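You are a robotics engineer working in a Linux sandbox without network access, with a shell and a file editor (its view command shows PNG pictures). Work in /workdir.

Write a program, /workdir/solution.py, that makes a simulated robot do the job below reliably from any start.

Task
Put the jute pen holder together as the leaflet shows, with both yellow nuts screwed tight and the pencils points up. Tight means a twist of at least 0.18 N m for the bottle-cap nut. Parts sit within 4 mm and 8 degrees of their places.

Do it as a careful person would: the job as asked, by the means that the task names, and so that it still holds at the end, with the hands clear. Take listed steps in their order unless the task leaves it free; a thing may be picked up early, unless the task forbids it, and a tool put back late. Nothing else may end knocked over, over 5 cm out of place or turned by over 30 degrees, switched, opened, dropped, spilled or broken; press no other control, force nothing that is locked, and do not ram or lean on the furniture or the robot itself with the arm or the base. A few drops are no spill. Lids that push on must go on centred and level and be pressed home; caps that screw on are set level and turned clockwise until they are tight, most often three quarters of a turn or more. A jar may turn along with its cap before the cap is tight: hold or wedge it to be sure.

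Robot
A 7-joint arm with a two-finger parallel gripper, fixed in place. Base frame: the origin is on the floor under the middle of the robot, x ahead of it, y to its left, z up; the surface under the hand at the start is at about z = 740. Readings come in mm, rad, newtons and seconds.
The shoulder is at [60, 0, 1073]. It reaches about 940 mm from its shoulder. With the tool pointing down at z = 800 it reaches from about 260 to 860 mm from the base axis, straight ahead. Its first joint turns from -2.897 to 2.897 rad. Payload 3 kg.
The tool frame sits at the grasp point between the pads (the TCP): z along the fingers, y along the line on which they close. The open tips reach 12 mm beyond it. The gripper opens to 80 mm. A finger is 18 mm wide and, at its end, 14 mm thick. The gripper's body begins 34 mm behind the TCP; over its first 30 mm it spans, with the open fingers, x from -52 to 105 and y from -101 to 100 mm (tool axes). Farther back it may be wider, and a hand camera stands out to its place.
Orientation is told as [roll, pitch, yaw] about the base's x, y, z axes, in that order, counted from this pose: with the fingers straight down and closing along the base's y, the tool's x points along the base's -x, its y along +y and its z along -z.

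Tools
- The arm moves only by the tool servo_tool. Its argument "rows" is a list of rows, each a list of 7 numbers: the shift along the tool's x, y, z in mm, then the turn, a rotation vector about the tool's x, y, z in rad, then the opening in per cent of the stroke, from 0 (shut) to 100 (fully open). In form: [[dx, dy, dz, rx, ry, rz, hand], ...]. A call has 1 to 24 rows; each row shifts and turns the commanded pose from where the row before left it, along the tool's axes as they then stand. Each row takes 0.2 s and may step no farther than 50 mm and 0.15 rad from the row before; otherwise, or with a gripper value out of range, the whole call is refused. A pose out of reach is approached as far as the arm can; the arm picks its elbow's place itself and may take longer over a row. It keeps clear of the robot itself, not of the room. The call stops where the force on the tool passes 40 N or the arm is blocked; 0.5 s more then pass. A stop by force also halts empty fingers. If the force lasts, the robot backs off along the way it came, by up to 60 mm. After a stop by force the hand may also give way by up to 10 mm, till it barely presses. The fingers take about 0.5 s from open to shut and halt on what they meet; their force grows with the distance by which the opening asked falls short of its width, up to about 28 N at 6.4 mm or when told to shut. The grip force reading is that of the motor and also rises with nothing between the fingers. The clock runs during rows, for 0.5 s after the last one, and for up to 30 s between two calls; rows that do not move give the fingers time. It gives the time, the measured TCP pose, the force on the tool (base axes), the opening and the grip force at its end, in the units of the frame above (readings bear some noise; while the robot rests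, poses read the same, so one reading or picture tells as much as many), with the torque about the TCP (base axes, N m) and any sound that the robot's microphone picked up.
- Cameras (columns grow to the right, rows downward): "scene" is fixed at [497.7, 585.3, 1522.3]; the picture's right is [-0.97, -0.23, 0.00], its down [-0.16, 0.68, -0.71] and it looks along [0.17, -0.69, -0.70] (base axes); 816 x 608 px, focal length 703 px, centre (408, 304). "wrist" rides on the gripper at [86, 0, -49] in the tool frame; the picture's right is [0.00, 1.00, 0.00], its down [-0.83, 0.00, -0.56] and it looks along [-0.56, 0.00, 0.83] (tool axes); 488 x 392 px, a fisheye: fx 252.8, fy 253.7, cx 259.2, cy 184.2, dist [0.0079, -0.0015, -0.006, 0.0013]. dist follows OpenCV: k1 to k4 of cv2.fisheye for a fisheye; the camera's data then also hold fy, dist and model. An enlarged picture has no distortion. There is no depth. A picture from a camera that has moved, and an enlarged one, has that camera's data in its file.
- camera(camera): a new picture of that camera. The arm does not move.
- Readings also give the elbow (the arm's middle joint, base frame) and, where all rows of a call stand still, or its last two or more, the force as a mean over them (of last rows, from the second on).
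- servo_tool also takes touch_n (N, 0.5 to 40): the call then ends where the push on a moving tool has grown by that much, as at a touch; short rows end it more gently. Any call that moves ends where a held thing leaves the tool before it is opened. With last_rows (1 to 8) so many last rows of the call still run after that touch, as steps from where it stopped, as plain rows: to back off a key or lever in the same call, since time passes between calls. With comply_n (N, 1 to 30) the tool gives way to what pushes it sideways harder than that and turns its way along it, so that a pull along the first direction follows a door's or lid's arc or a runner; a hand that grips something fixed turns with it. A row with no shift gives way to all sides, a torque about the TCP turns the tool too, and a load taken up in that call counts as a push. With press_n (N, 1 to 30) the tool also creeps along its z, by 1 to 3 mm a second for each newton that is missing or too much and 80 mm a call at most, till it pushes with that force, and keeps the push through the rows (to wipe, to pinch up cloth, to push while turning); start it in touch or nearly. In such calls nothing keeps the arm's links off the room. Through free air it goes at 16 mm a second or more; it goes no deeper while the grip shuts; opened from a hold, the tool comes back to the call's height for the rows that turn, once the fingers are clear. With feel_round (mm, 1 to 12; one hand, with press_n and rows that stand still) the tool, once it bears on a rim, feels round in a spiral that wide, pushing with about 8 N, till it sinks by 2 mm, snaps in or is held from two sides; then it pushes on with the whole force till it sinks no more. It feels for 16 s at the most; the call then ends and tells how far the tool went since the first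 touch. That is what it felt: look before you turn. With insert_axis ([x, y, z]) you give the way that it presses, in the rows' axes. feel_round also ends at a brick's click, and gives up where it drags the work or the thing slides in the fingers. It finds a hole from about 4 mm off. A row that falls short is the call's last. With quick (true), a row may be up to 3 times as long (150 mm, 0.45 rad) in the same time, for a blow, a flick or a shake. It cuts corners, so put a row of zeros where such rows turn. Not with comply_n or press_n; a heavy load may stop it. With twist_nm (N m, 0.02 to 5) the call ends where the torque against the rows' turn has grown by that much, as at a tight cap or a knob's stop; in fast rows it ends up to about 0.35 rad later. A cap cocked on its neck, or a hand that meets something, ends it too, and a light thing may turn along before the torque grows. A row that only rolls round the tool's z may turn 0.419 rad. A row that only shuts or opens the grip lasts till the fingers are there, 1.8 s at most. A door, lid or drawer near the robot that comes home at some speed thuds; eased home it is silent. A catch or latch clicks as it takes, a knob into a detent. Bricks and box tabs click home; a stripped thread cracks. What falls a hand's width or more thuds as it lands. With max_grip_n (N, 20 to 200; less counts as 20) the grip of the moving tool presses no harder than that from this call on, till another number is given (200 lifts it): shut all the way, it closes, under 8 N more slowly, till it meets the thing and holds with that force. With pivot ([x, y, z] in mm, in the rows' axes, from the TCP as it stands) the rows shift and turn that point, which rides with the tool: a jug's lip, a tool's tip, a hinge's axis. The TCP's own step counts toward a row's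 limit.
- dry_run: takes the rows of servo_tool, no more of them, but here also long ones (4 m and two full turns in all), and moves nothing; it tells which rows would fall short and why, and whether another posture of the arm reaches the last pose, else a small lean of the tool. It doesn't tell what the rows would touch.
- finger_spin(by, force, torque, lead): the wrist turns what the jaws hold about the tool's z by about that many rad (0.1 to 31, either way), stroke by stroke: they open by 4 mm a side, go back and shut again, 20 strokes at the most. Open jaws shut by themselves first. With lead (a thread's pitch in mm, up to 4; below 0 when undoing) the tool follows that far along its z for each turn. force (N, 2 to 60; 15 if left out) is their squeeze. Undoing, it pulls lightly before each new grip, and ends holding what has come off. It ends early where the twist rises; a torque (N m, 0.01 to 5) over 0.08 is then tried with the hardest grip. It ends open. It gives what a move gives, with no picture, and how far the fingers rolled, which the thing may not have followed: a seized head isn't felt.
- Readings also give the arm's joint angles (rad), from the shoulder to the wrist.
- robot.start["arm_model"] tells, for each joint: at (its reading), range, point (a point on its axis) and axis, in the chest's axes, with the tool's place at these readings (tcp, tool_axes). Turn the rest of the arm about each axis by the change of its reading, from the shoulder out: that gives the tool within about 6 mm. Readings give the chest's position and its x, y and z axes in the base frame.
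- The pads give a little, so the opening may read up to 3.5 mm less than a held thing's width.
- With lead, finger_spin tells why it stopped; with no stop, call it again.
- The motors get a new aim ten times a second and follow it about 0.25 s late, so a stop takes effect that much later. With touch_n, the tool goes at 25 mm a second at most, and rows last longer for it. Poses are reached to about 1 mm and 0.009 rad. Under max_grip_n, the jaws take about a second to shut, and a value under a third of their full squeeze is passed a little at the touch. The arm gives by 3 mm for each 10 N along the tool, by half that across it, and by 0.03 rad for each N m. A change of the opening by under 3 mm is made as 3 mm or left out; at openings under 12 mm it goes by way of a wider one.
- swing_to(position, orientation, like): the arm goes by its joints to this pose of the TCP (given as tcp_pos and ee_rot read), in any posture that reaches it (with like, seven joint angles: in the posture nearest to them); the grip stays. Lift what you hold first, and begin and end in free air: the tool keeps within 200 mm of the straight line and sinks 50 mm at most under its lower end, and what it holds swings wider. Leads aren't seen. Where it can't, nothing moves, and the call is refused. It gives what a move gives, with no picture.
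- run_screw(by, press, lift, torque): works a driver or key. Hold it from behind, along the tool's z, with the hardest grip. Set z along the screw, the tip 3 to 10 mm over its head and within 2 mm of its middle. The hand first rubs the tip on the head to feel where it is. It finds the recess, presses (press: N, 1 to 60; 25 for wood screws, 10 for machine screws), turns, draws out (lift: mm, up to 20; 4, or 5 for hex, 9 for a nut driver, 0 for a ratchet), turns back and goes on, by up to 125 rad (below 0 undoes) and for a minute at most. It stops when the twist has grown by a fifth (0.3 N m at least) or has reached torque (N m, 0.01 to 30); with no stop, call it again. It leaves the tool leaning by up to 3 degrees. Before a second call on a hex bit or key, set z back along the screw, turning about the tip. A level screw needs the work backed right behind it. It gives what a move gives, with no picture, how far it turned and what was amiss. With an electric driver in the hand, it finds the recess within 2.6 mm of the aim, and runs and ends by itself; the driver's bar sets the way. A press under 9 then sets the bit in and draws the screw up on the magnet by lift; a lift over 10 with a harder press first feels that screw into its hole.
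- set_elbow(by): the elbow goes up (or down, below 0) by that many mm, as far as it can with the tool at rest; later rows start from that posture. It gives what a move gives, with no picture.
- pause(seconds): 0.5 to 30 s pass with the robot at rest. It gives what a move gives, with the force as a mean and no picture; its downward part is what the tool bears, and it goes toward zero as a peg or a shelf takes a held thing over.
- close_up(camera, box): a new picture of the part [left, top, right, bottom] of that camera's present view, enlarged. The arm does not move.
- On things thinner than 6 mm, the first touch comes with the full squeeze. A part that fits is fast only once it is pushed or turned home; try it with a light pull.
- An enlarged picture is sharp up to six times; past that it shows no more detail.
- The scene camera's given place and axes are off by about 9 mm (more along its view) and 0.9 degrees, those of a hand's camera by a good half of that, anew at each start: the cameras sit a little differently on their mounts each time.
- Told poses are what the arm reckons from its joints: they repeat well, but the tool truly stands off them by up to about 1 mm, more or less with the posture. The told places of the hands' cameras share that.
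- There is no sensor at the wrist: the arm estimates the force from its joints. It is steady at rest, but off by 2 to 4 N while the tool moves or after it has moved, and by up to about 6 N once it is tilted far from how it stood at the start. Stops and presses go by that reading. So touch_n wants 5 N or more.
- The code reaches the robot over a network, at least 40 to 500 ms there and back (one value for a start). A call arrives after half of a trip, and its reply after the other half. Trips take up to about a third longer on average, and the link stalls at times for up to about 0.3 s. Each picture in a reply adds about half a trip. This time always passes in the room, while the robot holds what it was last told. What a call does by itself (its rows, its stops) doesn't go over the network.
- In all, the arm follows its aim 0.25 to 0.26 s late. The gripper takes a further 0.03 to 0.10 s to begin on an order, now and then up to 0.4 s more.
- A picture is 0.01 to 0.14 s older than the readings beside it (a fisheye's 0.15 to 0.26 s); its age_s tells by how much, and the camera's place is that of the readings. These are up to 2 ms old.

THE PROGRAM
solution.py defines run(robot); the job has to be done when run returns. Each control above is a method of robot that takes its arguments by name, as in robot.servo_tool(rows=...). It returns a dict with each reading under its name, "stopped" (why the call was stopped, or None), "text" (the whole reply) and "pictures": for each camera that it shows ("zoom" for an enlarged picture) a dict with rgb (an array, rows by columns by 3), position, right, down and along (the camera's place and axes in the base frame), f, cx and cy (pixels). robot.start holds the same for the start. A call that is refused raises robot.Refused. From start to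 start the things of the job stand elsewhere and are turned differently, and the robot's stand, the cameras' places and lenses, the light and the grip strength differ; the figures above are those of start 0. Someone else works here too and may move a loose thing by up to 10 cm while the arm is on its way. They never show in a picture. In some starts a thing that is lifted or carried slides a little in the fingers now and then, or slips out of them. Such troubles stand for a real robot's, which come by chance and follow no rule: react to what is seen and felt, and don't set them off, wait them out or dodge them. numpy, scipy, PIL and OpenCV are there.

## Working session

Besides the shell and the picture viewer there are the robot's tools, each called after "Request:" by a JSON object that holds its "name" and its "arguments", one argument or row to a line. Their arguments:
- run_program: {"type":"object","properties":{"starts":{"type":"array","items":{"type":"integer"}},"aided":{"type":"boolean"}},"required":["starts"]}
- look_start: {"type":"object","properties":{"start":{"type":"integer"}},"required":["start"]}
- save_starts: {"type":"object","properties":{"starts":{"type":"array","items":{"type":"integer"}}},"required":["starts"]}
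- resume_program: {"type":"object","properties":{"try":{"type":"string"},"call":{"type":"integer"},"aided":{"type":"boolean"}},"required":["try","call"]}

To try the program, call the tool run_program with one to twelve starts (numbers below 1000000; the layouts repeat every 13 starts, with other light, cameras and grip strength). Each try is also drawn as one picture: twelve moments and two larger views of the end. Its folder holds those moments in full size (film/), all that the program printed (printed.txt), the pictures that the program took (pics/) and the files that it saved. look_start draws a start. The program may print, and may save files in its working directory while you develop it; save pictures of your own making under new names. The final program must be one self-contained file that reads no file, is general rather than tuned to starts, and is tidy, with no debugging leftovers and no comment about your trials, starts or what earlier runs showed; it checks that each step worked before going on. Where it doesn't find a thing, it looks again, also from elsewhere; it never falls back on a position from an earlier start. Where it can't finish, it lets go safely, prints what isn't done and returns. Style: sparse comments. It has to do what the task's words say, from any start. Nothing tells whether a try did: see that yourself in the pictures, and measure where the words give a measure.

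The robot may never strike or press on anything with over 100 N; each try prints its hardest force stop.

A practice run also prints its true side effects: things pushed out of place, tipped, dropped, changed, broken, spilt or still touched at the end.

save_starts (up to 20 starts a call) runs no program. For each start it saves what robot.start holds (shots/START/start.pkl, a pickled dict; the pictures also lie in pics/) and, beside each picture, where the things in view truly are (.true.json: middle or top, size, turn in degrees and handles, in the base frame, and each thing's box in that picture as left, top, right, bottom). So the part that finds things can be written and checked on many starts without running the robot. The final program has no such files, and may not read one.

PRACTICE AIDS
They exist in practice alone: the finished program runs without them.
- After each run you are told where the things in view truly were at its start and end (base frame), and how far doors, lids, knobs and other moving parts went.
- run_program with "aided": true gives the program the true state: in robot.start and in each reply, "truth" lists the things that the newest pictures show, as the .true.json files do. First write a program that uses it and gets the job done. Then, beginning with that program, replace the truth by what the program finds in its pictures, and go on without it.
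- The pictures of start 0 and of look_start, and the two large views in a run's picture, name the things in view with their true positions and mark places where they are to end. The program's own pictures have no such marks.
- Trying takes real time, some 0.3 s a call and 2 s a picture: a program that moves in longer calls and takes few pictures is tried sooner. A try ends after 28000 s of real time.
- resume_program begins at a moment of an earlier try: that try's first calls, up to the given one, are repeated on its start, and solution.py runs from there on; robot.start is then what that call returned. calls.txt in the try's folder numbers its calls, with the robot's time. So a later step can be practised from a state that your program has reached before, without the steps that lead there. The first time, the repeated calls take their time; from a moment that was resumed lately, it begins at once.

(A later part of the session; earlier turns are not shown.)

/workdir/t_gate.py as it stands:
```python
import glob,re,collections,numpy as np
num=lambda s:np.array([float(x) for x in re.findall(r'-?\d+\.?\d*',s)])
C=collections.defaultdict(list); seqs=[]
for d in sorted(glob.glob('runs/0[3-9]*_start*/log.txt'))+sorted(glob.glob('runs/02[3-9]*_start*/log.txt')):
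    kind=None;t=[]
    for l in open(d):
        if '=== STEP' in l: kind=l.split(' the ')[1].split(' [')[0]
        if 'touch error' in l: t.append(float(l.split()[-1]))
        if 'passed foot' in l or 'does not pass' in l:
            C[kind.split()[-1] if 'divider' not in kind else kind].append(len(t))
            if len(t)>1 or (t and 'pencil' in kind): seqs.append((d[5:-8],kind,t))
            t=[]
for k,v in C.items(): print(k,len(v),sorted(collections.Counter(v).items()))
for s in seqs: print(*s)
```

```bash
cd /workdir && cat src/d_parts.py && cat src/z_dev.py
```

```text
# ---------------------------------------------------------------- the kit and the hand (mm)

SIDES = (-1, 1)
SLAB, BLOCK_TOP, COLLAR_TOP, STUD_TOP = 18, 46, 30, 66
ROW, CAN_X, STUD_X, HOLE_Y, HOLE_X = 16, 33, 105, -41, 42
TALL, SHORT, REEL, YOKE, NUT, BANGLE, DIVIDER, EARS, PENCIL = 117, 70, 34, 5, 15, 12, 56, 16, 135


def countersunk(at):
    return disc(5.5, (BLOCK_TOP - 1.25, BLOCK_TOP), "block", at), disc(4.35, (SLAB + 2, BLOCK_TOP - 1.25), "hole", at)


def can(height):
    """Hollow only as far down as there is light enough to see."""
    return [disc(24.9, (1.5, height - 0.8), "twine", holes=[disc(21.1, (height - 14, height - 0.8), "copper")])]


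def divider(paint, slot_up):
    thick, middle, top = (-1.9, 1.9), DIVIDER / 2, DIVIDER
    solids = [box((s * 2.5, s * 19.7), thick, (0, top - EARS), paint) for s in SIDES]
    solids += [box((s * 2.5, s * 25), thick, (top - EARS, top), paint) for s in SIDES]
    return solids + [box((-2.6, 2.6), thick, (0, middle) if slot_up else (middle, top), paint)]


def pencil(paint):
    """Its z runs from the butt to the point."""
    cone = [disc(3.2 - 0.56 * i, (116.5 + 3 * i, 119.5 + 3 * i), "cedar") for i in range(4)]
    return [disc(3.5, (0, 116.5), paint), *cone, disc(0.7, (128.5, PENCIL))]


SHAPES = {
    "base": [
        box((-124.7, 124.7), (-54.8, 54.8), (2.6, SLAB), "marble"),
        box((-61.9, 61.9), (HOLE_Y - 10.8, HOLE_Y + 10.8), (SLAB, BLOCK_TOP), "block",
            [hole for i in (-1, 0, 1) for hole in countersunk((i * HOLE_X, HOLE_Y))]),
        *(tube(29.25, 26.4, (SLAB, COLLAR_TOP - 1.3), "brass", (s * CAN_X, ROW)) for s in SIDES),
        *(disc(2.95, (SLAB, STUD_TOP - 0.8), "steel", (s * STUD_X, ROW)) for s in SIDES)],
    "tall can": can(TALL),
    "short can": can(SHORT),
    "reel": [disc(13.4, (0.2, 3.6), "beech"),
             disc(12.7, (3.6, REEL - 3.8), "thread", holes=[disc(3.6, (5, REEL - 3.8), "hole")]),
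             disc(13.4, (REEL - 3.8, REEL - 0.3), "beech", holes=[disc(3.6, (0, REEL - 0.3), "hole")])],
    "yoke": [box((-66, 66), (-34.1, 34.1), (0.8, 4.2), "teal",
                 [disc(26.35, (0.8, 4.2), "teal", (s * CAN_X, 0)) for s in SIDES]),
             *(box((s * 66, s * 121), (-16.1, 16.1), (0.8, 4.2), "teal",
                   [disc(4.1, (0.8, 4.2), "teal", (s * STUD_X, 0))]) for s in SIDES)],
    "nut": [disc(14.95, (0.3, NUT - 0.8), "yellow"), disc(14.7, (0.29, 0.3), "rim"),
            disc(13.1, (0.28, 0.29), "insert"), disc(3.2, (0.27, 0.28), "hole")],
    "red bangle": [tube(29.85, 26.3, (0.9, BANGLE - 1.1), "red")],
    "green bangle": [tube(29.85, 26.3, (0.9, BANGLE - 1.1), "green")],
    "orange divider": divider("orange", True),
    "blue divider": divider("blue", False),
    "leaflet": [Solid(False, Pose(R=rot(EX * -28.5 * DEG)) * Pose((0, 1, 150)), (211, 1, 150), "paper"),
                box((-211, 211), (150, 230), (0, 120))],
    "cradle": [*(box((s * 55, s * 65), (-34, 34), (0, 16)) for s in SIDES), box((-55, 55), (-7, 7), (0, 6))],
    "divider rack": [box((-30, 30), (-41, 41), (0, 17))],
    "pencil rack": [box((-43, 43), (-51, 51), (0, 4)),
                    *(box((s * 33, s * 43), (-51, 51), (4, 14.5)) for s in SIDES)],
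    **{paint + " pencil": pencil(paint) for paint in ("red", "yellow", "blue")},
}


def part(kind, pose):
    return Thing(kind, SHAPES[kind], pose)


def fingers(opening, painted=False):
    pad, side = ("pad", "finger") if painted else ("", "")
    solids = []
    for s in SIDES:
        y = opening / 2
        solids += [box((-8.5, 8.5), (s * y, s * (y + 9.8)), (-5.5, 10.2), pad),
                   box((-8.5, 8.5), (s * (y + 9.8), s * (y + 14.8)), (-5.5, 10.2), side),
                   box((-10.5, 10.5), (s * (y + 8), s * (y + 20)), (-16, -4.5)),
                   box((-11, 11), (s * (y + 10), s * (y + 26)), (-36, -16))]
    return solids


PALM = [box((-20, 20), (-101, 101), (-50, -34)), box((-25, 25), (-103, 101), (-80, -50)),
        box((-31, 31), (-104, 101), (-112, -80)), box((-52, -28), (-17, 17), (-85, -44))]
CAMERA = [Solid(False, Pose((87, 0, -64), rot(EY * -34 * DEG)), (13, 13, 13), ""),
          Solid(False, Pose((54, 0, -82), rot(EY * -24 * DEG)), (28, 6, 6), "")]
HAND = [*PALM, *CAMERA, disc(45, (-175, -108)), box((-22, 22), (-100, 96), (-152, -112))]


# ================================================================ DEV HOOKS
import pickle as _pk, base64 as _b64, traceback as _tb, time as _time, zlib as _zl, os as _os
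np.set_printoptions(precision=2, suppress=True, linewidth=200)
_LOG = []; _S = dict(calls=0, clock=0.0, job=None, n=0)
def _log(*a):
    _LOG.append(f"[{_S['calls']:4d} {_S['clock']:6.1f}] " + " ".join(str(x) for x in a))
    with open("log.txt", "a") as f: f.write(_LOG[-1] + "\n")
class _Robot:
    def __init__(s, r): s._r = r; s.start = r.start; s.Refused = r.Refused
    def __getattr__(s, name):
        if name.startswith("__"): raise AttributeError(name)
        def call(**k):
            _S["calls"] += 1
            try: rep = getattr(s._r, name)(**k)
            except s._r.Refused as e:
                _log("REFUSED", name, str(e)[:200]); raise
            _S["clock"] = rep.get("clock", _S["clock"]); _S["last"] = rep
            if rep.get("stopped") and "as was asked" not in rep["stopped"]: _log("  stopped:", rep["stopped"][:150], "F", rep.get("force"), "T", rep.get("torque"))
            for line in rep.get("text", "").split("\n"):
                if "sound" in line.lower() or "heard" in line.lower(): _log("  SOUND", line[:150])
            return rep
        return call
def _draw(view, thing, others, tag):
    im = np.ascontiguousarray(np.clip(view.rgb, 0, 255).astype(np.uint8)[..., ::-1]) if not hasattr(view, "_im") else view._im
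    o = Outline(view, view.camera, thing, [view.hand, *others], 1.5)
    if len(o.uv):
        o.scan(1.0, 14); o.match(np.zeros(len(o.uv)), 0.4)
        for uv, w, of, s in zip(o.uv, o.weight, o.offset, o.scale):
            ok = w > 0.12 and abs(of / s) < np.hypot(.4, .8 / s)
            cv2.circle(im, (int(round(uv[0] * 16)), int(round(uv[1] * 16))), 18, (255, 80, 0) if ok else (255, 0, 255), -1, cv2.LINE_AA, 4)
    view._im = im; view._k = getattr(view, "_k", 0) + 1
    cv2.putText(im, tag, (4, 14 * view._k), 0, .45, (0, 0, 0), 3); cv2.putText(im, tag, (4, 14 * view._k), 0, .45, (255, 255, 255), 1)
    cv2.imwrite(f"f{view._call:04d}.jpg", im)
_match = match
def match(thing, views, frame, sigma, others, *a, **k):
    t = _time.process_time(); seen, share = _match(thing, views, frame, sigma, others, *a, **k)
    if views[0].dist is None:
        d = frame.inv() * seen.pose * thing.pose.inv() * frame
        _log(f"    fit {thing.kind:14s} sh {share:.2f} d", d.p, "deg", np.degrees(rotvec(d.R)).round(1), f"{_time.process_time() - t:.1f}s")
        for t in _S.get("last", {}).get("truth") or []:
            c = seen.pose(np.array(_MID[thing.kind])) if thing.kind in _MID else None
            if c is not None and np.linalg.norm(c - t["centre"]) < 14 and thing.kind.split()[-1] in t["name"]: _log("        truth err", c - t["centre"], "tilt", t["tilt"], "mine", round(np.degrees(seen.pose.lean), 1))
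        if len(views) == 1: _draw(views[0], seen, others, f"{views[0]._call} {thing.kind} {share:.2f}")
        else: _S["views"] = views
        _FITS.append((views[0]._call, thing.kind, (thing.pose.p, thing.pose.R), (frame.p, frame.R), sigma, [(o.kind, o.pose.p, o.pose.R) for o in others], a, k))
    return seen, share
_MID = {k: (0, 0, h / 2) for k, h in {"base": 66, "tall can": 117, "short can": 70, "reel": 34, "yoke": 5, "nut": 15, "red bangle": 12, "green bangle": 12, "orange divider": 56, "blue divider": 56, "red pencil": 135, "yellow pencil": 135, "blue pencil": 135}.items()}
_FITS = []; _VIEWS = {}
_wrist = Eyes.wrist
def _w(self, picture):
    v = _wrist(self, picture); v._call = _S["calls"]
    _VIEWS[v._call] = dict(jpg=cv2.imencode(".jpg", np.asarray(picture["rgb"])[..., :3], [cv2.IMWRITE_JPEG_QUALITY, 97, cv2.IMWRITE_JPEG_SAMPLING_FACTOR, cv2.IMWRITE_JPEG_SAMPLING_FACTOR_444])[1].tobytes(), pic={k: x for k, x in picture.items() if k != "rgb"}, tool=(v.tool.p, v.tool.R), width=v.width, corr=self.correction.copy(), gains=self.gains.copy())
    return v
Eyes.wrist = _w
def _hook(cls, name, after=None, before=None):
    f = getattr(cls, name)
    def g(self, *a, **k):
        if before: before(self, *a, **k)
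        r = f(self, *a, **k)
        if after: after(self, r, *a, **k)
        return r
    setattr(cls, name, g)
def _hd(job, p): return round(np.degrees(wrap(np.arctan2(-p.R[0, 1], p.R[1, 1]) - job.world.base.pose.yaw)))
def _save(job, tag):
    rob = job.arm.robot; rd = job.arm.reading
    job.arm.robot = job.eyes.robot = None; job.arm.reading = {k: v for k, v in rd.items() if k not in ("pictures", "truth")}
    st = dict(arm={k: v for k, v in job.arm.__dict__.items()}, eyes={k: v for k, v in job.eyes.__dict__.items() if k not in ("arm", "lens")},
              world=job.world.__dict__, held=(job.mover.held, 0), scout={k: v for k, v in job.scout.__dict__.items() if k not in ("arm", "eyes", "mover", "world", "confirmed")}, todo=[[(str(s), *s.seat.p) for s in leaflet()].index((str(t), *t.seat.p)) for t in job.left], own={k: v for k, v in job.__dict__.items() if k not in ("arm", "eyes", "world", "mover", "scout", "left", "fitted_by", "skipped", "shaken")},
              lens={k: v for k, v in job.eyes.lens.__dict__.items() if k != "rgb"})
    _pk.dump(_plain(st), open(f"state{_S['calls']:04d}.pkl", "wb"))
    job.arm.robot = job.eyes.robot = rob; job.arm.reading = rd
    _log("STATE", tag)
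def _plain(o):
    if isinstance(o, Thing): return ("@T", o.kind, _plain(o.pose), None if o.kind in SHAPES else _plain(o.solids))
    if isinstance(o, Step): return None
    if isinstance(o, (Pose, Solid, Kinematics, Grasp)): return ("@O", type(o).__name__, _plain({k: v for k, v in o.__dict__.items() if k != "cloud"}))
    if isinstance(o, dict): return {k: _plain(v) for k, v in o.items()}
    if isinstance(o, (list, tuple)): return type(o)(_plain(v) for v in o)
    return o
def _rich(o):
    if isinstance(o, tuple) and o and isinstance(o[0], str) and o[0] == "@T": return Thing(o[1], SHAPES[o[1]] if o[3] is None else _rich(o[3]), _rich(o[2]))
    if isinstance(o, tuple) and o and isinstance(o[0], str) and o[0] == "@O":
        x = object.__new__(globals()[o[1]]); x.__dict__.update(_rich(o[2])); return x
    if isinstance(o, dict): return {k: _rich(v) for k, v in o.items()}
    if isinstance(o, (list, tuple)): return type(o)(_rich(v) for v in o)
    return o
def _restore(robot, blob):
    st = _rich(_pk.loads(blob)); job = object.__new__(Job)
    job.arm = object.__new__(Arm); job.arm.__dict__.update(st["arm"]); job.arm.robot = robot
    job.eyes = object.__new__(Eyes); job.eyes.__dict__.update(st["eyes"]); job.eyes.robot = robot; job.eyes.arm = job.arm
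    job.eyes.lens = object.__new__(View); job.eyes.lens.__dict__.update(st["lens"]); job.eyes.lens.rgb = np.zeros((392, 488, 3))
    job.world = World(740); job.world.__dict__.update(st["world"])
    job.mover = Mover(job.arm, job.eyes, job.world); job.mover.held, _ = st["held"]
    job.scout = Scout(job.arm, job.eyes, job.mover, job.world); job.scout.__dict__.update(st["scout"])
    job.left = [leaflet()[i] for i in st["todo"]] if "todo" in st else leaflet()[st["done"] if "done" in st else 18 - st["left"]:]; job.__dict__.update(st["own"])
    job.skipped, job.shaken = [], []; job.fitted_by = {s.kind: s for s in leaflet()[:max(2, 22 - len(job.left))] if s.verb == "fit"}
    return job
def _stock(self, r, *a, **k):
    F = self.frame.inv()
    _log("stock table", round(self.world.table, 2), "clutter", len(self.world.clutter), "wall", self.world.walls[0].solids[0].pose.p[0], "corr", self.eyes.correction * [1, 1, 1, 1e3, 1e3, 1e3])
    _log("   ", "; ".join(f"{t.kind} {middle(t)[:2].round(1)}" for t in [self.world.base] + self.world.loose))
_hook(Scout, "take_stock", _stock)
_hook(Job, "do", before=lambda self, step: (_log("=== STEP", step, step.seat.p), self.surveyed and _save(self, step.kind)))
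_hook(Scout, "survey", lambda self, r: (setattr(_S["job"], "surveyed", True), _save(_S["job"], "surveyed")))
def _chosen(self, r, things, step):
    if not r: return
    th, g, p, direct = r
    _log(f"  plan{'' if direct else ' STOPOVER'} c{g.cost:.1f}+{p.cost:.1f} w{g.width} at", g.pose((0, 0, 3)).round(), f"tilt {np.degrees(np.arcsin(-g.pose.R[2, 0])):.0f} pick hd {_hd(self, p.pose)} roll {np.degrees(p.pose.R[2, 1]):.0f} op {p.opening} rm {p.room:.1f} slack {self.arm.kin.slack(p.pose):.0f}")
_hook(Job, "choose", _chosen)
_hook(Job, "place", before=lambda self, step, p: _log(f"  put seat {step.seat.p} c{p.cost:.1f} hd {_hd(self, p.pose)} op {p.opening} rm {p.room:.1f} lift {p.lift}"))
_hook(Job, "stroke", lambda self, r, *a: _log(f"  twist {'T' if r else '-' if a[-1] else '.'}"))
_hook(Job, "hover", before=lambda self, th, p, _: p.stroke and _log(f"  strokes c{p.cost:.1f} hd {_hd(self, p.pose)} tilt {np.degrees(np.arcsin(-p.pose.R[2, 0])):.0f} op {p.opening} rm {p.room:.1f} stroke {np.degrees(p.stroke):.0f}"))
_hook(Job, "take", lambda self, r, *a: _log("  taken width", self.arm.width))
_hook(Job, "dislodge", lambda self, r, th: _log("  DRAGGED", th.kind))
_hook(Job, "blockers", lambda self, r, *a: _log("  blockers", [t.kind for t in r]))
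_hook(Job, "take", before=lambda self, *a: (a[-1] is None or a[-1].any()) and _log("  sideways", a[-1]))
_hook(Job, "sight", lambda self, r, step, gate, **k: _log(f"  sight {gate} foot {self.foot():.1f} offset", r))
_hook(Job, "note_touch", before=lambda self, h: _log(f"  touch error {h - self.foot():.1f}"))
_hook(Job, "pass_gate", lambda self, r, *a: _log(f"  passed foot {self.foot():.1f}"))
_hook(Job, "lower", lambda self, r, *a: _log(f"  lowered foot {self.foot():.1f}", "F", self.arm.reading["force"]))
_hook(Job, "trace", lambda self, r, *a: _log("  traced", r))
_hook(Job, "tighten", lambda self, r, step: _log("  tight after", round(np.degrees(step.turned))))
_hook(Scout, "search", before=lambda self, *a: _log("  SEARCH", *a))
_hook(Scout, "candidates", lambda self, r, chart, kind, *a: _S["job"].surveyed and _log("    candidates", kind, [(round(float(m), 2), middle(t).round().astype(int).tolist()) for m, t in r[:5]], "TRUTH", [(t["centre"], t["yaw"], t["tilt"]) for t in _S["last"].get("truth") or [] if all(w in t["name"] for w in kind.split())]))
def _truth(kind): return [(t["centre"], t["yaw"], t["tilt"]) for t in _S["last"].get("truth") or [] if all(w in t["name"] for w in kind.split())]
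def _confirmed(self, r, guesses):
    th = self.world.loose[-1] if r else guesses[0]
    _log("  CONFIRM", r, th.kind, middle(th).round(1), "tilt", round(np.degrees(np.arccos(np.clip(th.pose.R[2, 2], -1, 1)))), "TRUTH", _truth(th.kind))
    for v in _S.pop("views", []): _draw(v, th, self.world.around(middle(th), th), f"{v._call} {th.kind} {r}")
_hook(Scout, "confirm", _confirmed)
_plan = Job.plan
def _timed(self, thing, *steps, rough=False):
    t = _time.process_time(); r = _plan(self, thing, *steps, rough=rough)
    if rough or _time.process_time() - t > 8: _log(f"  planning rough={rough} {bool(r)} {_time.process_time() - t:.1f}s")
    return r
Job.plan = _timed
def _moved(self, r, *poses, **k):
    e = self.pose.p - poses[-1].p
    if "touch_n" in k or "twist_nm" in k or np.linalg.norm(e) > 2.2: _log("      move", "ok" if r else "STOP", "err", e, "mrad", (rotvec(self.pose.R @ poses[-1].R.T) * 1e3).round(), "F", self.reading["force"], "touch" if "touch_n" in k else f"T {self.reading['torque']}" if "twist_nm" in k else "")
_hook(Arm, "move", _moved)
def _gripped(self, r, *a, **k):
    job = _S["job"]
    _log("      grip", a, "->", self.width, self.reading["grasp_force"], "F", self.reading["force"], *(("T", self.reading["torque"], "off", self.pose.p - self.aim.p) if job.left and job.left[0].verb == "tighten" else ()))
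_hook(Arm, "grip", _gripped)
_hook(Arm, "swing", lambda self, r, pose, q: r and np.abs(q - self.joints).max() > 0.08 and _log("      SWING posture off", (self.joints - q).round(2)))
_si = Setback.__init__
def _sb(self, *a):
    _si(self, *a); _log("!!! SETBACK", *a)
    if "way" in a[0] or "reach" in a[0] or "met" in a[0]: _log("      at", _S["job"].arm.pose.p, "q", _S["job"].arm.joints)
    n = len(_S["job"].left); _S[n] = _S.get(n, 0) + 1
    if _S[n] > _LIM[0] or _S["clock"] > _LIM[1]: raise KeyboardInterrupt("dev abort")
_hook(Job, "recover", before=lambda self: isinstance(_sys.exc_info()[1], Setback) or _log("!!! SETBACK (error)", _tb.format_exc()[-900:]))
import sys as _sys
Setback.__init__ = _sb
_RESUME = None; _LIM = [6, 2000]
def _experiment(job): job.assemble(); job.stand_back()
def run(robot):
    robot = _Robot(robot)
    try:
        if _RESUME:
            _S["calls"] = _RESUME[0]; job = _restore(robot, _zl.decompress(_b64.b64decode(_RESUME[1])))
        else: job = Job(robot)
        _S["job"] = job; _experiment(job)
    except BaseException:
        _log(_tb.format_exc()[-1200:]); print(_tb.format_exc()[-400:])
    _pk.dump((_VIEWS, _FITS), open("fits.pkl", "wb"))
    print("calls", _S["calls"], "clock", _S["clock"], "left", len(job.left), "setbacks", len([l for l in _LOG if "SETBACK" in l]))
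```

```bash
cd /workdir && python t_gate.py | cut -c1-170 | head -60; grep -n "pencil" -A400 runs/048_start113/log.txt | grep -n -E "STEP.*pencil|sight|touch error|move (STOP|ok)|passed" | sed -n '/pencil/,$p' | cut -c1-170 | head -70
```

```text
reel 164 [(0, 160), (1, 4)]
can 164 [(0, 163), (1, 1)]
yoke 249 [(0, 249)]
nut 151 [(0, 138), (1, 1), (2, 6), (3, 2), (4, 2), (6, 2)]
bangle 299 [(0, 299)]
orange divider 74 [(0, 74)]
blue divider 154 [(0, 153), (1, 1)]
pencil 219 [(0, 199), (1, 5), (2, 8), (3, 1), (4, 3), (8, 1), (10, 2)]
034_start256 yellow pencil [2.1, -1.0]
034_start263 nut [1.6, 0.6]
034_start268 red pencil [0.4]
034_start268 yellow pencil [1.5, -1.5]
034_start303 nut [1.9, -1.2]
034_start318 nut [1.4, -0.6, 0.3, -1.2, 0.9, -0.9]
039_start100 nut [2.0, -0.6, 0.1, -0.9]
039_start90 nut [1.3, -0.9]
039_start92 red pencil [-2.4]
039_start99 blue pencil [0.1, 0.4]
043_start101 yellow pencil [2.1, -0.4, -0.6, -0.4]
043_start103 nut [1.7, -0.8]
043_start103 red pencil [1.4, -0.1, 0.3, 0.0]
043_start105 red pencil [0.2]
043_start107 nut [1.1, 1.4, -0.4]
048_start113 yellow pencil [1.4, -1.2]
048_start113 blue pencil [-0.9, 1.7, 0.1, -1.2, 1.5, -1.5, 0.1, 0.7, -0.5, -0.6]
048_start114 yellow pencil [1.4, 0.6, 0.6, 0.7]
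048_start116 blue pencil [1.1, -1.7, -0.2]
048_start118 yellow pencil [-0.3, 0.1]
024_start66 nut [1.9, -0.2, 0.6, -0.9]
024_start66 red pencil [2.3, -1.5]
024_start74 yellow pencil [0.4, 0.3, 0.3, 0.8, 0.5, 0.8, 0.7, 0.9, 0.4, 0.6]
024_start74 yellow pencil [0.9, 0.3, 0.2, 0.2, 0.2, 0.2, 0.6, 0.5]
024_start76 blue pencil [0.5]
026_start77 yellow pencil [1.7, -1.8]
026_start78 yellow pencil [0.2]
026_start80 nut [2.7, -0.1]
026_start82 nut [1.9, -1.2, 1.3, -1.3, -0.6, 0.2]
026_start84 nut [1.1, -0.3]
026_start84 yellow pencil [2.0, -1.8]
026_start88 nut [2.9, 0.2, 0.2]
427:618:[ 568  994.8] === STEP fit the red pencil [-42. -41.  20.]
438:629-[ 574 1009.4]       move ok err [-0.66 -0.42 -0.17] mrad [-3. -1.  0.] F [0.9, -0.3, 3.1] touch
451:642-[ 585 1027.6]   sight (46, 'base') foot 61.1 offset [ 0.17  0.2  -0.  ]
452:643-[ 588 1033.6]       move ok err [ 0.17 -0.51  0.73] mrad [-1.  0. -0.] F [2.5, -1.3, 3.1] touch
455:646-[ 589 1033.6]   passed foot 39.7
456:647-[ 590 1035.5]       move ok err [-0.4  -0.6   0.13] mrad [0. 0. 1.] F [2.1, -0.7, 1.4] touch
457:648-[ 591 1037.2]       move STOP err [0.1  0.1  2.13] mrad [-0. -0. -1.] F [1.9, -0.6, 2.8] touch
463:654:[ 595 1042.2] === STEP fit the yellow pencil [  0. -41.  20.]
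475:666-[ 601 1056.4]       move ok err [ 0.57 -0.28 -0.25] mrad [-2.  2.  5.] F [2.6, -0.4, 3.0] touch
488:679-[ 612 1074.7]   sight (46, 'base') foot 61.2 offset [-0.22  0.26 -0.  ]
489:680-[ 615 1080.3]       move STOP err [0.61 0.35 5.64] mrad [-1.  1. -1.] F [2.7, -0.7, 1.4] touch
490:681-[ 615 1080.3]   touch error 1.4
495:686-[ 617 1081.8]   sight (46, 'base') foot 54.7 offset [-0.09 -0.07  0.  ]
496:687-[ 620 1087.3]       move STOP err [0.24 0.08 8.15] mrad [-4. -2.  2.] F [3.7, -1.8, 2.9] touch
497:688-[ 620 1087.3]   touch error -1.2
502:693-[ 622 1088.8]   sight (46, 'base') foot 55.4 offset [-0.18  0.27 -0.  ]
503:694-[ 625 1094.9]       move ok err [-0.07  0.44 -0.02] mrad [-2. -1. -3.] F [3.0, -1.0, 2.0] touch
506:697-[ 626 1094.9]   passed foot 39.0
507:698-[ 627 1096.8]       move ok err [-0.1   0.2  -0.13] mrad [0. 0. 0.] F [2.3, -0.8, 0.5] touch
508:699-[ 628 1098.6]       move STOP err [-0.4   0.1   2.27] mrad [-2. -0. -2.] F [2.5, -2.4, 1.5] touch
514:705:[ 632 1103.6] === STEP fit the blue pencil [ 42. -41.  20.]
526:717-[ 638 1117.6]       move ok err [-0.18  0.99 -0.05] mrad [ 6. -4. -2.] F [1.8, -0.5, 3.3] touch
539:730-[ 649 1135.3]   sight (46, 'base') foot 60.6 offset [0.22 0.05 0.  ]
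540:731-[ 652 1140.7]       move STOP err [0.22 0.33 7.9 ] mrad [-3.  2.  4.] F [-1.3, -2.9, 8.0] touch
541:732-[ 652 1140.7]   touch error -0.9
546:737-[ 654 1142.2]   sight (46, 'base') foot 54.9 offset [-0.13 -0.41 -0.  ]
547:738-[ 657 1147.7]       move STOP err [-0.45  0.2   5.29] mrad [ 1.  1. -1.] F [2.7, -1.5, 2.0] touch
548:739-[ 657 1147.7]   touch error 1.7
553:744-[ 659 1149.3]   sight (46, 'base') foot 54.9 offset [-0.09 -0.13  0.  ]
554:745-[ 662 1154.8]       move STOP err [-0.92  0.1   6.94] mrad [ 1.  1. -1.] F [2.3, -1.8, 0.9] touch
555:746-[ 662 1154.8]   touch error 0.1
560:751-[ 664 1156.3]   sight (46, 'base') foot 55.1 offset [-0.13 -0.26  0.  ]
561:752-[ 667 1161.5]       move STOP err [ 0.37 -0.18  8.16] mrad [-3. -5.  7.] F [2.4, -0.6, 1.9] touch
562:753-[ 667 1161.5]   touch error -1.2
567:758-[ 669 1163.1]   sight (46, 'base') foot 55.1 offset [ 0.11 -0.41  0.  ]
568:759-[ 672 1169.0]       move STOP err [1.2  0.78 5.52] mrad [ 6. -3.  6.] F [2.4, -0.7, 0.9] touch
569:760-[ 672 1169.0]   touch error 1.5
574:765-[ 674 1170.5]   sight (46, 'base') foot 55.2 offset [-0.22 -0.25  0.  ]
575:766-[ 677 1176.0]       move STOP err [-0.03  0.18  8.53] mrad [-4. -6. -3.] F [2.2, -1.0, 1.8] touch
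576:767-[ 677 1176.0]   touch error -1.5
581:772-[ 679 1177.5]   sight (46, 'base') foot 54.4 offset [-0.2  -0.07 -0.  ]
582:773-[ 682 1183.0]       move STOP err [-0.39  0.02  6.84] mrad [ 6. -4. -3.] F [3.0, -0.6, 1.5] touch
583:774-[ 682 1183.0]   touch error 0.1
588:779-[ 684 1184.5]   sight (46, 'base') foot 55.3 offset [ 0.   -0.31  0.  ]
589:780-[ 687 1190.3]       move STOP err [-0.09 -0.49  6.27] mrad [-2.  5. -2.] F [1.7, -2.2, 4.0] touch
590:781-[ 687 1190.3]   touch error 0.7
595:786-[ 689 1191.8]   sight (46, 'base') foot 54.0 offset [ 0.1  -0.17  0.  ]
596:787-[ 692 1197.5]       move STOP err [ 0.42 -0.42  7.48] mrad [ 2. -3.  7.] F [2.0, -2.0, 2.2] touch
597:788-[ 692 1197.5]   touch error -0.5
602:793-[ 694 1199.0]   sight (46, 'base') foot 55.0 offset [ 0.05 -0.24  0.  ]
603:794-[ 697 1204.9]       move STOP err [-0.26 -0.2   7.64] mrad [-3.  2. -2.] F [2.2, -1.5, 2.1] touch
604:795-[ 697 1204.9]   touch error -0.6
606:797-[ 699 1209.8]       move ok err [-0.59 -0.1   0.24] mrad [0. 0. 0.] F [1.4, -1.3, 0.8] touch
607:798:[ 699 1209.8] === STEP fit the blue pencil [ 42. -41.  20.]
618:809-[ 705 1217.1]   sight (46, 'base') foot 60.4 offset [-0.04 -0.65  0.  ]
619:810-[ 708 1223.5]       move ok err [-0.52  0.19  0.35] mrad [-4.  3.  5.] F [2.3, -2.0, 1.4] touch
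622:813-[ 709 1223.5]   passed foot 39.3
623:814-[ 710 1225.4]       move ok err [ 0.3  -0.1   0.05] mrad [0. 0. 0.] F [2.6, -0.3, 2.4] touch
624:815-[ 711 1227.1]       move STOP err [-0.3   0.1   2.35] mrad [0. 0. 0.] F [1.6, 0.0, 2.2] touch
630:821-[ 716 1236.1]       move ok err [-1.  -0.4  0. ] mrad [0. 0. 0.] F [2.6, -1.2, 1.3] touch
```

```bash
cd /workdir && sed -i 's/if len(t)>1 or (t and .pencil. in kind)/if t and ("pencil" not in kind and (len(t)==1))/' t_gate.py && python t_gate.py | tail -9; cat src/j_scout.py
```

```text
blue divider 154 [(0, 153), (1, 1)]
pencil 219 [(0, 199), (1, 5), (2, 8), (3, 1), (4, 3), (8, 1), (10, 2)]
034_start257 nut [1.7]
039_start95 reel [1.7]
043_start104 blue divider [1.2]
049_start120 tall can [2.0]
024_start70 reel [1.1]
026_start82 reel [1.9]
026_start87 reel [1.3]


# ---------------------------------------------------------------- finding things

LYING = rot(EY * 90 * DEG)
KIT = {"yoke": 1, "base": 1, "tall can": 1, "short can": 1, "orange divider": 1, "blue divider": 1,
       "blue pencil": 1, "red pencil": 1, "yellow pencil": 1, "red bangle": 2, "green bangle": 2, "nut": 2, "reel": 2}
RACK_MATES = ("blue divider", "red pencil", "yellow pencil")
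# places to look down on, in the frame of the yoke on its cradle
OVERVIEWS = ((20, -300), (-220, -300), (-220, -40), (30, -60), (290, 0), (270, -280))


def rests(kind):
    """How a part may lie over the table's origin, with the turns to try: as laid out, then as fallen."""
    half, full, one = np.arange(0, 180, 6) * DEG, np.arange(0, 360, 8) * DEG, [0.0]
    if kind.endswith("pencil"):
        return [(Pose((-PENCIL / 2, 0, z), LYING), np.arange(0, 180, 4) * DEG) for z in (18, 3.5)]
    if kind.endswith("divider"):
        return [(Pose(EZ * 4), half[::2]), (Pose((0, DIVIDER / 2, 2), rot(EX * 90 * DEG)), full)]
    if kind.endswith("can"):
        return [(Pose(), one), (Pose((-(TALL if kind == "tall can" else SHORT) / 2, 0, 25), LYING), full)]
    return {"yoke": [(Pose(EZ * 16), half), (Pose(), half)], "base": [(Pose(), full)],
            "reel": [(Pose(), one), (Pose((-REEL / 2, 0, 13.5), LYING), half[::2])],
            "nut": [(Pose(), one), (Pose((-NUT / 2, 0, 15), LYING), half[::2]), (Pose(EZ * NUT, DOWN), one)]
            }.get(kind, [(Pose(), one)])


def middle(thing):
    points = np.vstack([solid.cloud for solid in thing.solids if solid.paint])
    return thing.pose((points.min(0) + points.max(0)) / 2)


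def look_alike_turns(kind):
    """Turns of a part that hardly change its silhouette."""
    if kind.endswith("divider"):
        return [EY * angle for angle in ROUND[::9]]
    return [EX * angle for angle in TWOFOLD[:1 + kind.endswith(("pencil", "can", "nut"))]]


def turned_over(thing):
    centre = Pose(middle(thing), thing.pose.R)
    return thing.at(centre * Pose(R=rot(EY * np.pi)) * centre.inv() * thing.pose)


def right_way_up(thing):
    return turned_over(thing) if thing.pose.R[2, 2] < 0 and len(look_alike_turns(thing.kind)) == 1 else thing


def telltale(thing, views):
    """Speaks for a pose where a pencil's cone is lighter than its surroundings, or a nut's top alone is yellow."""
    scores = []
    for view in views:
        sight = unit(middle(thing) - view.camera.p)
        if thing.kind.endswith("pencil"):
            cone = thing.pose([(0, 0, z) for z in (118.5, 120.5, 122.5, 124.5)])
            side = unit(np.cross(thing.pose.R[:, 2], sight))
            left, centre, right = (view.sample(view.project(cone + side * k)[None]).mean() + 10 for k in (-7, 0, 7))
            scores.append(np.clip(np.log(2 * centre / (left + right)), -0.15, 0.15))
        elif thing.kind == "nut" and abs(sight @ thing.pose.R[:, 2]) > 0.2:
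            top = sight @ thing.pose.R[:, 2] < 0
            face = thing.pose([(8 * np.cos(angle), 8 * np.sin(angle), NUT * top) for angle in ROUND])
            yellow = likeness(view.sample(view.project(face)[None]), "yellow").mean()
            scores.append(0.3 * (yellow if top else 1 - yellow) - 0.3)
    return np.mean(scores or 0)


def match(thing, views, frame, sigma, others, trials=None, reaches=(2.5, 1.2, 0.8), step=1.5):
    """The thing shifted and turned about a frame to fit the views, and how much of its outline fits."""
    relative = frame.inv() * thing.pose
    sights = [Sight(view, thing, lambda x, view=view: (view.camera, frame.nudged(x) * relative),
                    [view.hand, *others], step) for view in views]
    x, share = fit(sights, sigma, trials, reaches)
    return thing.at(frame.nudged(x) * relative), share


class Scout:
    """Finds the parts and keeps the world up to date."""

    def __init__(self, arm, eyes, mover, world):
        self.arm, self.eyes, self.mover, self.world = arm, eyes, mover, world
        self.frame = self.confirmed = None
        self.sure = 0.58    # the share of an outline that has to fit
        self.searches = 0   # how often the missing part has been looked for

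    def settle(self, thing, views, reach, *without, height=0.7, extra=()):
        """Fits a resting thing within reach (mm) of where it is thought to be."""
        centre = middle(thing)
        turns = thing.pose.lean > 0.3 or thing.kind in ("base", "yoke") or thing.kind.endswith("divider")
        turn = reach / np.linalg.norm(thing.points() - centre, axis=1).max() * 0.7 if turns else 1e-4
        trials = grid(6, i0=(reach, reach / 8), i1=(reach, reach / 8), i5=(turn * turns, turn / 5))
        fine = views[0].dist is None
        return match(thing, views, Pose(centre), (reach, reach, height, 1e-3, 1e-3, turn),
                     [*self.world.around(centre, thing, *without), *extra], trials,
                     (2.5, 1.2, 0.8) if fine else (4, 3), 1.5 if fine and thing.kind != "base" else 3)

    def overview(self, spot):
        """A wide picture from well above the leaflet."""
        kin, world = self.arm.kin, self.world
        sky, outline = world.skyline(), self.mover.outline()
        for shift, tilt in itertools.product((0, 50, 100, 150), (-20, -8, 4, 16)):
            pose = self.eyes.looking_at(spot, tool_axes(kin.azimuth(spot), tilt * DEG), 400)
            pose = self.mover.inward(pose.up(max(0, world.table + 295 - pose.p[2])), None, shift)[0]
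            joints = kin.posture(pose) if kin.slack(pose) > 15 and sky.room(pose(outline)) > 10 else None
            if joints is not None and world.arm_room(kin.limbs(joints)) > 10 and not world.ill_luck(pose):
                self.mover.travel(pose, joints, 80)
                return [self.eyes.wide()]
        return []

    def first_sight(self):
        """Roughly where the yoke is, from the first pictures or else from a look round."""
        kin, table = self.arm.kin, self.world.table
        pictures = self.arm.robot.start["pictures"]
        scene = View(pictures["scene"])
        scene.clear = np.ones(scene.rgb.shape[:2], bool)
        views = [scene, self.eyes.wrist(pictures["wrist"])]
        heading, yoke = kin.azimuth(self.arm.pose.p), part("yoke", Pose(EZ * 16))
        for turn in (0, 35, -35, 70, -70, 0):
            found = [Chart([v], table, kin.shoulder, 950).find(yoke, np.arange(18) * 10 * DEG, 1)[0] for v in views]
            score, pose = max(found, key=lambda pair: pair[0], default=(0, None))
            if score > 0.25:
                return pose
            views = self.overview(flat(*kin.shoulder[:2], table, heading + turn * DEG)(EX * 480))
        raise Setback("the kit is not to be seen")

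    def set_frame(self, yoke):
        frame = flat(*yoke.p[:2], self.world.table, yoke.yaw)
        self.frame = frame.turned(np.pi, frame.p) if frame.inv()(self.arm.kin.shoulder)[1] > 0 else frame
        self.world.middle = self.frame((0, -230, 0))

    def calibrate_on_pads(self, views):
        """Roughly how the camera is shifted on its mount: so that the pads fall on the darkest pixels."""
        shifts, light = grid(6, i0=(20, 1.5), i1=(20, 1.5), i2=(39, 3)), 0
        for view in views:
            pads = np.vstack([solid.cloud[::5] for solid in fingers(view.width, True) if solid.paint == "pad"])
            local = (view.told.inv() * view.tool)(pads) - shifts[:, None, :3]
            light = light + np.minimum(view.sample(view.pixels(local)).max(-1), 110).mean(1)
        self.eyes.correction = shifts[light.argmin()]

    def calibrate_on_fingers(self, views):
        eyes = self.eyes
        eyes.correction, _ = fit([self.finger_sight(view) for view in views], [5, 5, 9, 0.003, 0.003, 0.003],
                                 grid(6, i0=(5, 0.5), i1=(5, 0.5), i2=(9, 1)), (1.5, 0.8), eyes.correction)

    @staticmethod
    def finger_sight(view):
        return Sight(view, Thing("fingers", fingers(view.width, True), view.tool),
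                     lambda x: (view.told.nudged(x[:6]), view.tool), step=1.0)

    def finger_views(self, opening):
        self.arm.grip(opening)
        return [self.eyes.zoom(self.arm.pose((0, side * (opening / 2 + 7), 2)), 17) for side in SIDES]

    def calibrate_on_base(self, finger_views):
        """The camera's mounting and the table's height, from the base as seen from all sides."""
        world, base, views = self.world, self.world.base, []
        for turn, tilt in ((0, -20), (0, 18), (70, 0), (-70, 0), (160, 0)):
            self.mover.vantage(base.pose([(u, 0, 25) for u in (-100, 0, 100)]), 245, turn, tilt, base)
            views += [self.eyes.zoom(base.pose((u, 0, 25)), 80) for u in (-65, 65)]
        sights = [Sight(view, base, lambda x, view=view: (view.told.nudged(x[:6]), base.pose.nudged(x[6:])),
                        [view.hand, *world.around(base.pose.p, base)], 3) for view in views]
        sigma = [5, 5, 9, 0.012, 0.012, 0.012, 10, 10, 10, 1e-3, 1e-3, 0.05]
        x, _ = fit(sights, sigma, None, (8, 5, 2.5), np.r_[self.eyes.correction, np.zeros(6)])
        x, share = fit(sights + [self.finger_sight(view) for view in finger_views], sigma, None, (1.5, 1, 0.8), x)
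        if share < 0.5:
            raise Setback("the base does not look the same from all sides")
        self.eyes.correction = x[:6]
        world.table += x[8]

    def chart(self, views, centre, reach, *without):
        chart = Chart(views, self.world.table, centre, reach)
        for thing in self.world.things(*without):
            if thing.solids[0].paint:
                chart.explain(thing)
        return chart

    def known(self, thing):
        return any(other.kind == thing.kind and np.linalg.norm(middle(other) - middle(thing)) < 11
                   for other in self.world.loose + self.world.fitted)

    def merit(self, score, thing, share, near):
        """How likely a fit is to be the part. Look-alikes lie among the clutter at the bench's outskirts."""
        world, centre = self.world, middle(thing)
        if self.known(thing):
            return 0
        others = [] if thing.kind == "base" else world.around(centre, *world.fixed)
        overlap = -min([0] + [thing.distance(other.points()).min() + 3 for other in others])
        away = min(np.linalg.norm(centre - near), 300) + 4 * max(np.linalg.norm(centre - world.middle) - 400, 0)
        cluttered = (np.linalg.norm(world.clutter - centre[:2], axis=1) < 15).any()
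        return 0.7 * score + 1.4 * share - away / 1500 - 0.4 * cluttered - min(0.1 * overlap, 0.4)

    def candidates(self, chart, kind, ways, near, count):
        """Where things of a kind may rest on the table, with their merits, the likeliest first."""
        found = []
        for rest, yaws in ways:
            for score, pose in chart.find(part(kind, rest), yaws, count):
                if score > 0.15:
                    thing, share = self.settle(part(kind, pose), chart.views, 12, height=0.01)
                    found.append((self.merit(score, thing, share, near), thing))
        return sorted(found, key=lambda pair: -pair[0])

    def credit(self, thing, views):
        """A fit counts for less if the part hardly shows in the pictures, or if nothing holds it up."""
        world, points = self.world, thing.points()
        shown = np.mean([view.inside(view.project(points)).mean() * (1 - world.hidden(view.camera.p, points[::10]))
                         for view in views])
        gap = min([points[:, 2].min() - world.table] + [other.distance(points).min() for other in world.things()])
        return min(1, 2 * shown) * np.exp(-(max(gap, 0) / 18) ** 2)

    def leaning(self, kind, views, centre, reach):
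        """Scores, fits and shares of a part that may lie on other things or lean against them."""
        others, fine = self.world.things(), views[0].dist is None
        found = tumble(part(kind, Pose()), views, others, np.r_[centre[:2], self.world.table], reach, 3)
        for score, pose in found:
            thing = part(kind, pose)
            centre = middle(thing)
            attitudes = [pose.R @ rot(turn) for turn in look_alike_turns(kind)] if fine else [pose.R]
            if fine and pose is found[0][1] and kind in ("nut", "reel", "short can"):
                attitudes += [np.eye(3), *(rot(EZ * yaw) @ LYING for yaw in ROUND[::4])]
            for attitude in attitudes:
                guess = thing.at(Pose(centre, attitude @ pose.R.T) * pose.moved(-centre))
                seen, share = match(guess, views, Pose(centre), (5, 5, 5, 0.15, 0.15, 0.15), self.world.around(centre),
                                    None, (6, 4, 2.5, 1.2, 0.8) if fine else (5, 4, 3), 2)
                yield score, right_way_up(seen), share * self.credit(seen, views)

    def take_stock(self, views, kinds):
        """Fills the world with the likeliest things of these kinds."""
        world = self.world
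        world.base, world.loose, world.fixed, world.clutter = None, [], [], np.zeros((0, 2))
        chart = self.chart(views, self.frame((0, -120, 0)), 560)
        for kind in kinds:
            for _ in range(KIT[kind]):
                near = middle(world.loose[-1]) if kind in RACK_MATES and world.loose else world.middle
                found = self.candidates(chart, kind, rests(kind)[:1], near, 7 if kind == "reel" else 3)
                if found and found[0][0] > 0.5:
                    thing = found[0][1]
                    chart.explain(thing)
                    if kind == "base":
                        world.base = thing
                    else:
                        world.loose.append(thing)
                    if kind == "yoke":
                        self.set_frame(thing.pose)
                        world.fixed = [part("cradle", self.frame), self.find_leaflet(views)]
                        chart.explain(world.fixed[-1])
        if not world.base or not world.fixed:
            raise Setback("the base or the yoke is not to be seen")
        self.map_table(chart)

    def find_leaflet(self, views):
        trials = grid(6, i0=(24, 6), i1=(45, 3), i5=(0.24, 0.015))
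        fits = [match(part("leaflet", guess), views, guess, (80, 80, 0.01, 1e-3, 1e-3, 0.3), [], trials, (8, 4, 3), 5)
                for guess in (self.frame * Pose((u, 100, 0)) for u in range(-175, 176, 35))]
        return max(fits, key=lambda pair: pair[1])[0]

    def map_table(self, chart):
        """The wall at the table's far side, the bare wood, and whatever else lies there."""
        world, frame = self.world, self.frame
        wood, seen = chart.layer("wood", 0)
        places = np.stack([chart.x, chart.y, np.full(wood.shape, world.table)], -1)
        u, v, _ = np.moveaxis(frame.inv()(places), -1, 0)
        side = -np.sign(frame.inv()(self.arm.kin.shoulder)[0])

        def edge(outward, band):
            for reach in range(300, 560, 4):
                strip = band & (np.abs(outward - reach - 12) < 12) & (seen > 0.5)
                if strip.sum() > 50 and wood[strip].mean() < 0.15:
                    return reach
            return 560

        far, front = edge(side * u, np.abs(v + 170) < 170), edge(-v, np.abs(u) < 250)
        wall = box((side * (far + 20), side * (far + 60)), (-1000, 500), (0, 700))
        sill = box((side * (far - 50), side * (far + 20)), (-1000, -front), (270, 350))
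        world.walls = [Thing("wall", [wall, sill], frame)]
        top = (side * u < far - 10) & (-v < front - 10) & (v < 220) & (seen > 0.5)
        odd = ndimage.binary_opening(top & ((wood < 0.25) | (chart.layer("beech", 24)[0] > 0.4)), iterations=2)
        world.clutter = places[odd][::3, :2]
        world.unclutter(*world.things())
        world.bare = places[ndimage.binary_erosion(top, iterations=26) & (wood > 0.5)][::17, :2]

    def examine_racks(self):
        """A closer look at the pencils and the dividers, which also tells where their racks are."""
        world = self.world
        for name, rack, turn in (("pencil", "pencil rack", 0), ("divider", "divider rack", -35)):
            things = [thing for thing in world.loose if thing.kind.endswith(name)]
            if things:
                points = np.vstack([thing.points()[::40] for thing in things])
                self.mover.vantage(points, 230, turn, 0, *things)
                view = self.eyes.zoom(points, 25)
                for thing in things:
                    thing.pose = self.recognise(thing, [view], 12)[0].pose
                centre = np.median([thing.pose(EZ * 64.5 * (name == "pencil")) for thing in things], 0)
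                world.fixed.append(part(rack, flat(*centre[:2], world.table, self.frame.yaw)))
                world.unclutter(world.fixed[-1])

    def recognise(self, thing, views, reach):
        """Fits a loose thing in close-ups; a long one may lie either way round."""
        guesses = [thing, turned_over(thing)] if thing.kind == "nut" and telltale(thing, views) < -0.15 else [thing]
        if thing.pose.lean > 0.3 and thing.kind.endswith(("pencil", "can", "divider")):
            guesses = [way.at(way.pose.moved(thing.pose.R[:, 2] * shift))
                       for way in (thing, turned_over(thing)) for shift in (0, -14, 14)]
        seen, share = max((self.settle(guess, views, reach, thing) for guess in guesses),
                          key=lambda pair: pair[1] + telltale(pair[0], views))
        for angle in ROUND[::6] if share < 0.75 else ():
            guess = seen.at(thing.pose.moved(rot(EZ * angle) @ EX * 2 * reach))
            other, better = self.settle(guess, views, reach, thing)
            if better > share + 0.1:
                seen, share = other, better
        return seen, share

    def revisit(self, thing, sure):
        """The thing as a close-up shows it, or None. One just measured from two sides needs less proof."""
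        views, fresh = [self.eyes.zoom(thing.points()[::20], 22)], thing is self.confirmed
        seen, share = self.settle(thing, views, 4) if fresh else self.recognise(thing, views, 10)
        self.confirmed = None
        return seen if share > (0.35 if fresh else sure) else None

    def face(self, thing, turn):
        """Goes to look at the place where a thing may be."""
        self.world.loose.append(thing)
        try:
            self.mover.vantage(thing.points()[::20], 180, turn, 0, thing)
        finally:
            self.world.loose.pop()

    def identify(self, guesses, views):
        """The best fit near these guesses, level or leaning, and how much speaks for it."""
        level = [guess for guess in guesses if np.sin(2 * guess.pose.lean) < 0.02]
        fits = [self.recognise(guess, views, 14) for guess in level]
        if not any(share > 0.8 for _, share in fits):
            found = self.leaning(guesses[0].kind, views, middle(guesses[0]), 70)
            fits += [(thing, share - 0.06) for _, thing, share in found]
        return max(fits, key=lambda pair: pair[1] + telltale(pair[0], views))

    def confirm(self, guesses):
        """Looks at a place from two sides; takes the part into the world if it is there."""
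        world, seen, views = self.world, guesses[0], []
        for turn in (-50, 50):
            try:
                self.face(seen, turn + 60 * (self.searches - 1))
            except Setback:
                continue
            views.append(self.eyes.zoom(seen.points()[::20], 30))
        seen, share = self.identify(guesses, views) if views else (None, 0)
        if share < self.sure or self.known(seen):
            return False
        world.loose.append(seen)
        world.unclutter(seen)
        self.confirmed = seen
        return True

    def suspects(self, kind, views, spot, near):
        """Where a missing part may be, the likeliest first: on the table, on the slab, or anyhow."""
        base, raised = self.world.base, [(rest.up(SLAB), yaws) for rest, yaws in rests(kind)]
        ranked = self.candidates(self.chart(views, base.pose.p, 150, base), kind, raised, near, 3)
        ranked = [pair for pair in ranked if np.isfinite(cast([base], middle(pair[1]) + EZ * 99, -EZ[None])[0])]
        ranked += self.candidates(self.chart(views, spot, 330), kind, rests(kind), near, 5)
        ranked += [(self.merit(*fit, near) - 0.3, fit[1]) for fit in self.leaning(kind, views, spot, 200)]
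        return [thing for merit, thing in sorted(ranked, key=lambda pair: -pair[0]) if merit > 0.7 / self.searches]

    def search(self, kind, near):
        """Looks for a missing part from more and more places."""
        near = np.r_[near[:2], self.world.table]
        spots = sorted((self.frame((u, v, 0)) for u, v in OVERVIEWS), key=lambda spot: np.linalg.norm(spot - near))
        aside = rot(EZ * self.arm.kin.azimuth(near)) @ EY * 70
        self.searches += 1
        views, tried = self.overview(near - aside), []
        for spot in (near + aside, *spots):
            views += self.overview(spot)
            found = views and self.suspects(kind, views[-3:], spot, near)
            for _ in range(3):
                found = [thing for thing in found if all(np.linalg.norm(middle(thing) - p) > 20 for p in tried)]
                if found:
                    tried.append(middle(found[0]))
                    if self.confirm([thing for thing in found if np.linalg.norm(middle(thing) - tried[-1]) < 45]):
                        self.searches = 0
                        return
        raise Setback(f"the {kind} is not to be found")

    def find_base(self):
        world = self.world
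        views = self.overview(world.base.pose.p)
        chart = self.chart(views, world.base.pose.p, 280, world.base, *world.fitted)
        found = views and self.candidates(chart, "base", rests("base"), world.base.pose.p, 2)
        if not found:
            raise Setback("the base is not to be found")
        world.move_base(found[0][1].pose)
        points = world.base.points()[::100]
        self.mover.vantage(points, 245, 0, 0, world.base, *world.fitted)
        self.locate_base(self.eyes.zoom(points, 20), 14)

    def locate_base(self, view, reach, *extra):
        """Refines the base's place; tells whether it was seen."""
        seen, share = self.settle(self.world.base, [view], reach, extra=extra)
        if share > 0.35:
            self.world.move_base(flat(*seen.pose.p[:2], self.world.table, seen.pose.yaw))
        return share > 0.35

    def survey(self):
        world, eyes = self.world, self.eyes
        self.set_frame(self.first_sight())
        views = [view for u, v in OVERVIEWS for view in self.overview(self.frame((u, v, 0)))]
        gains = white_balance(views, self.frame(grid(3, i0=(350, 7), i1=(250, 7)) - EY * 200))
        eyes.gains = eyes.gains * gains
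        for view in views:
            view.rgb *= gains
        self.calibrate_on_pads(views)
        finger_views = self.finger_views(80) + self.finger_views(30)
        self.calibrate_on_fingers(finger_views)
        self.take_stock([eyes.correct(view) for view in views], list(KIT)[:4])
        self.calibrate_on_base(finger_views)
        self.take_stock([eyes.correct(view) for view in views], KIT)
        self.examine_racks()
```

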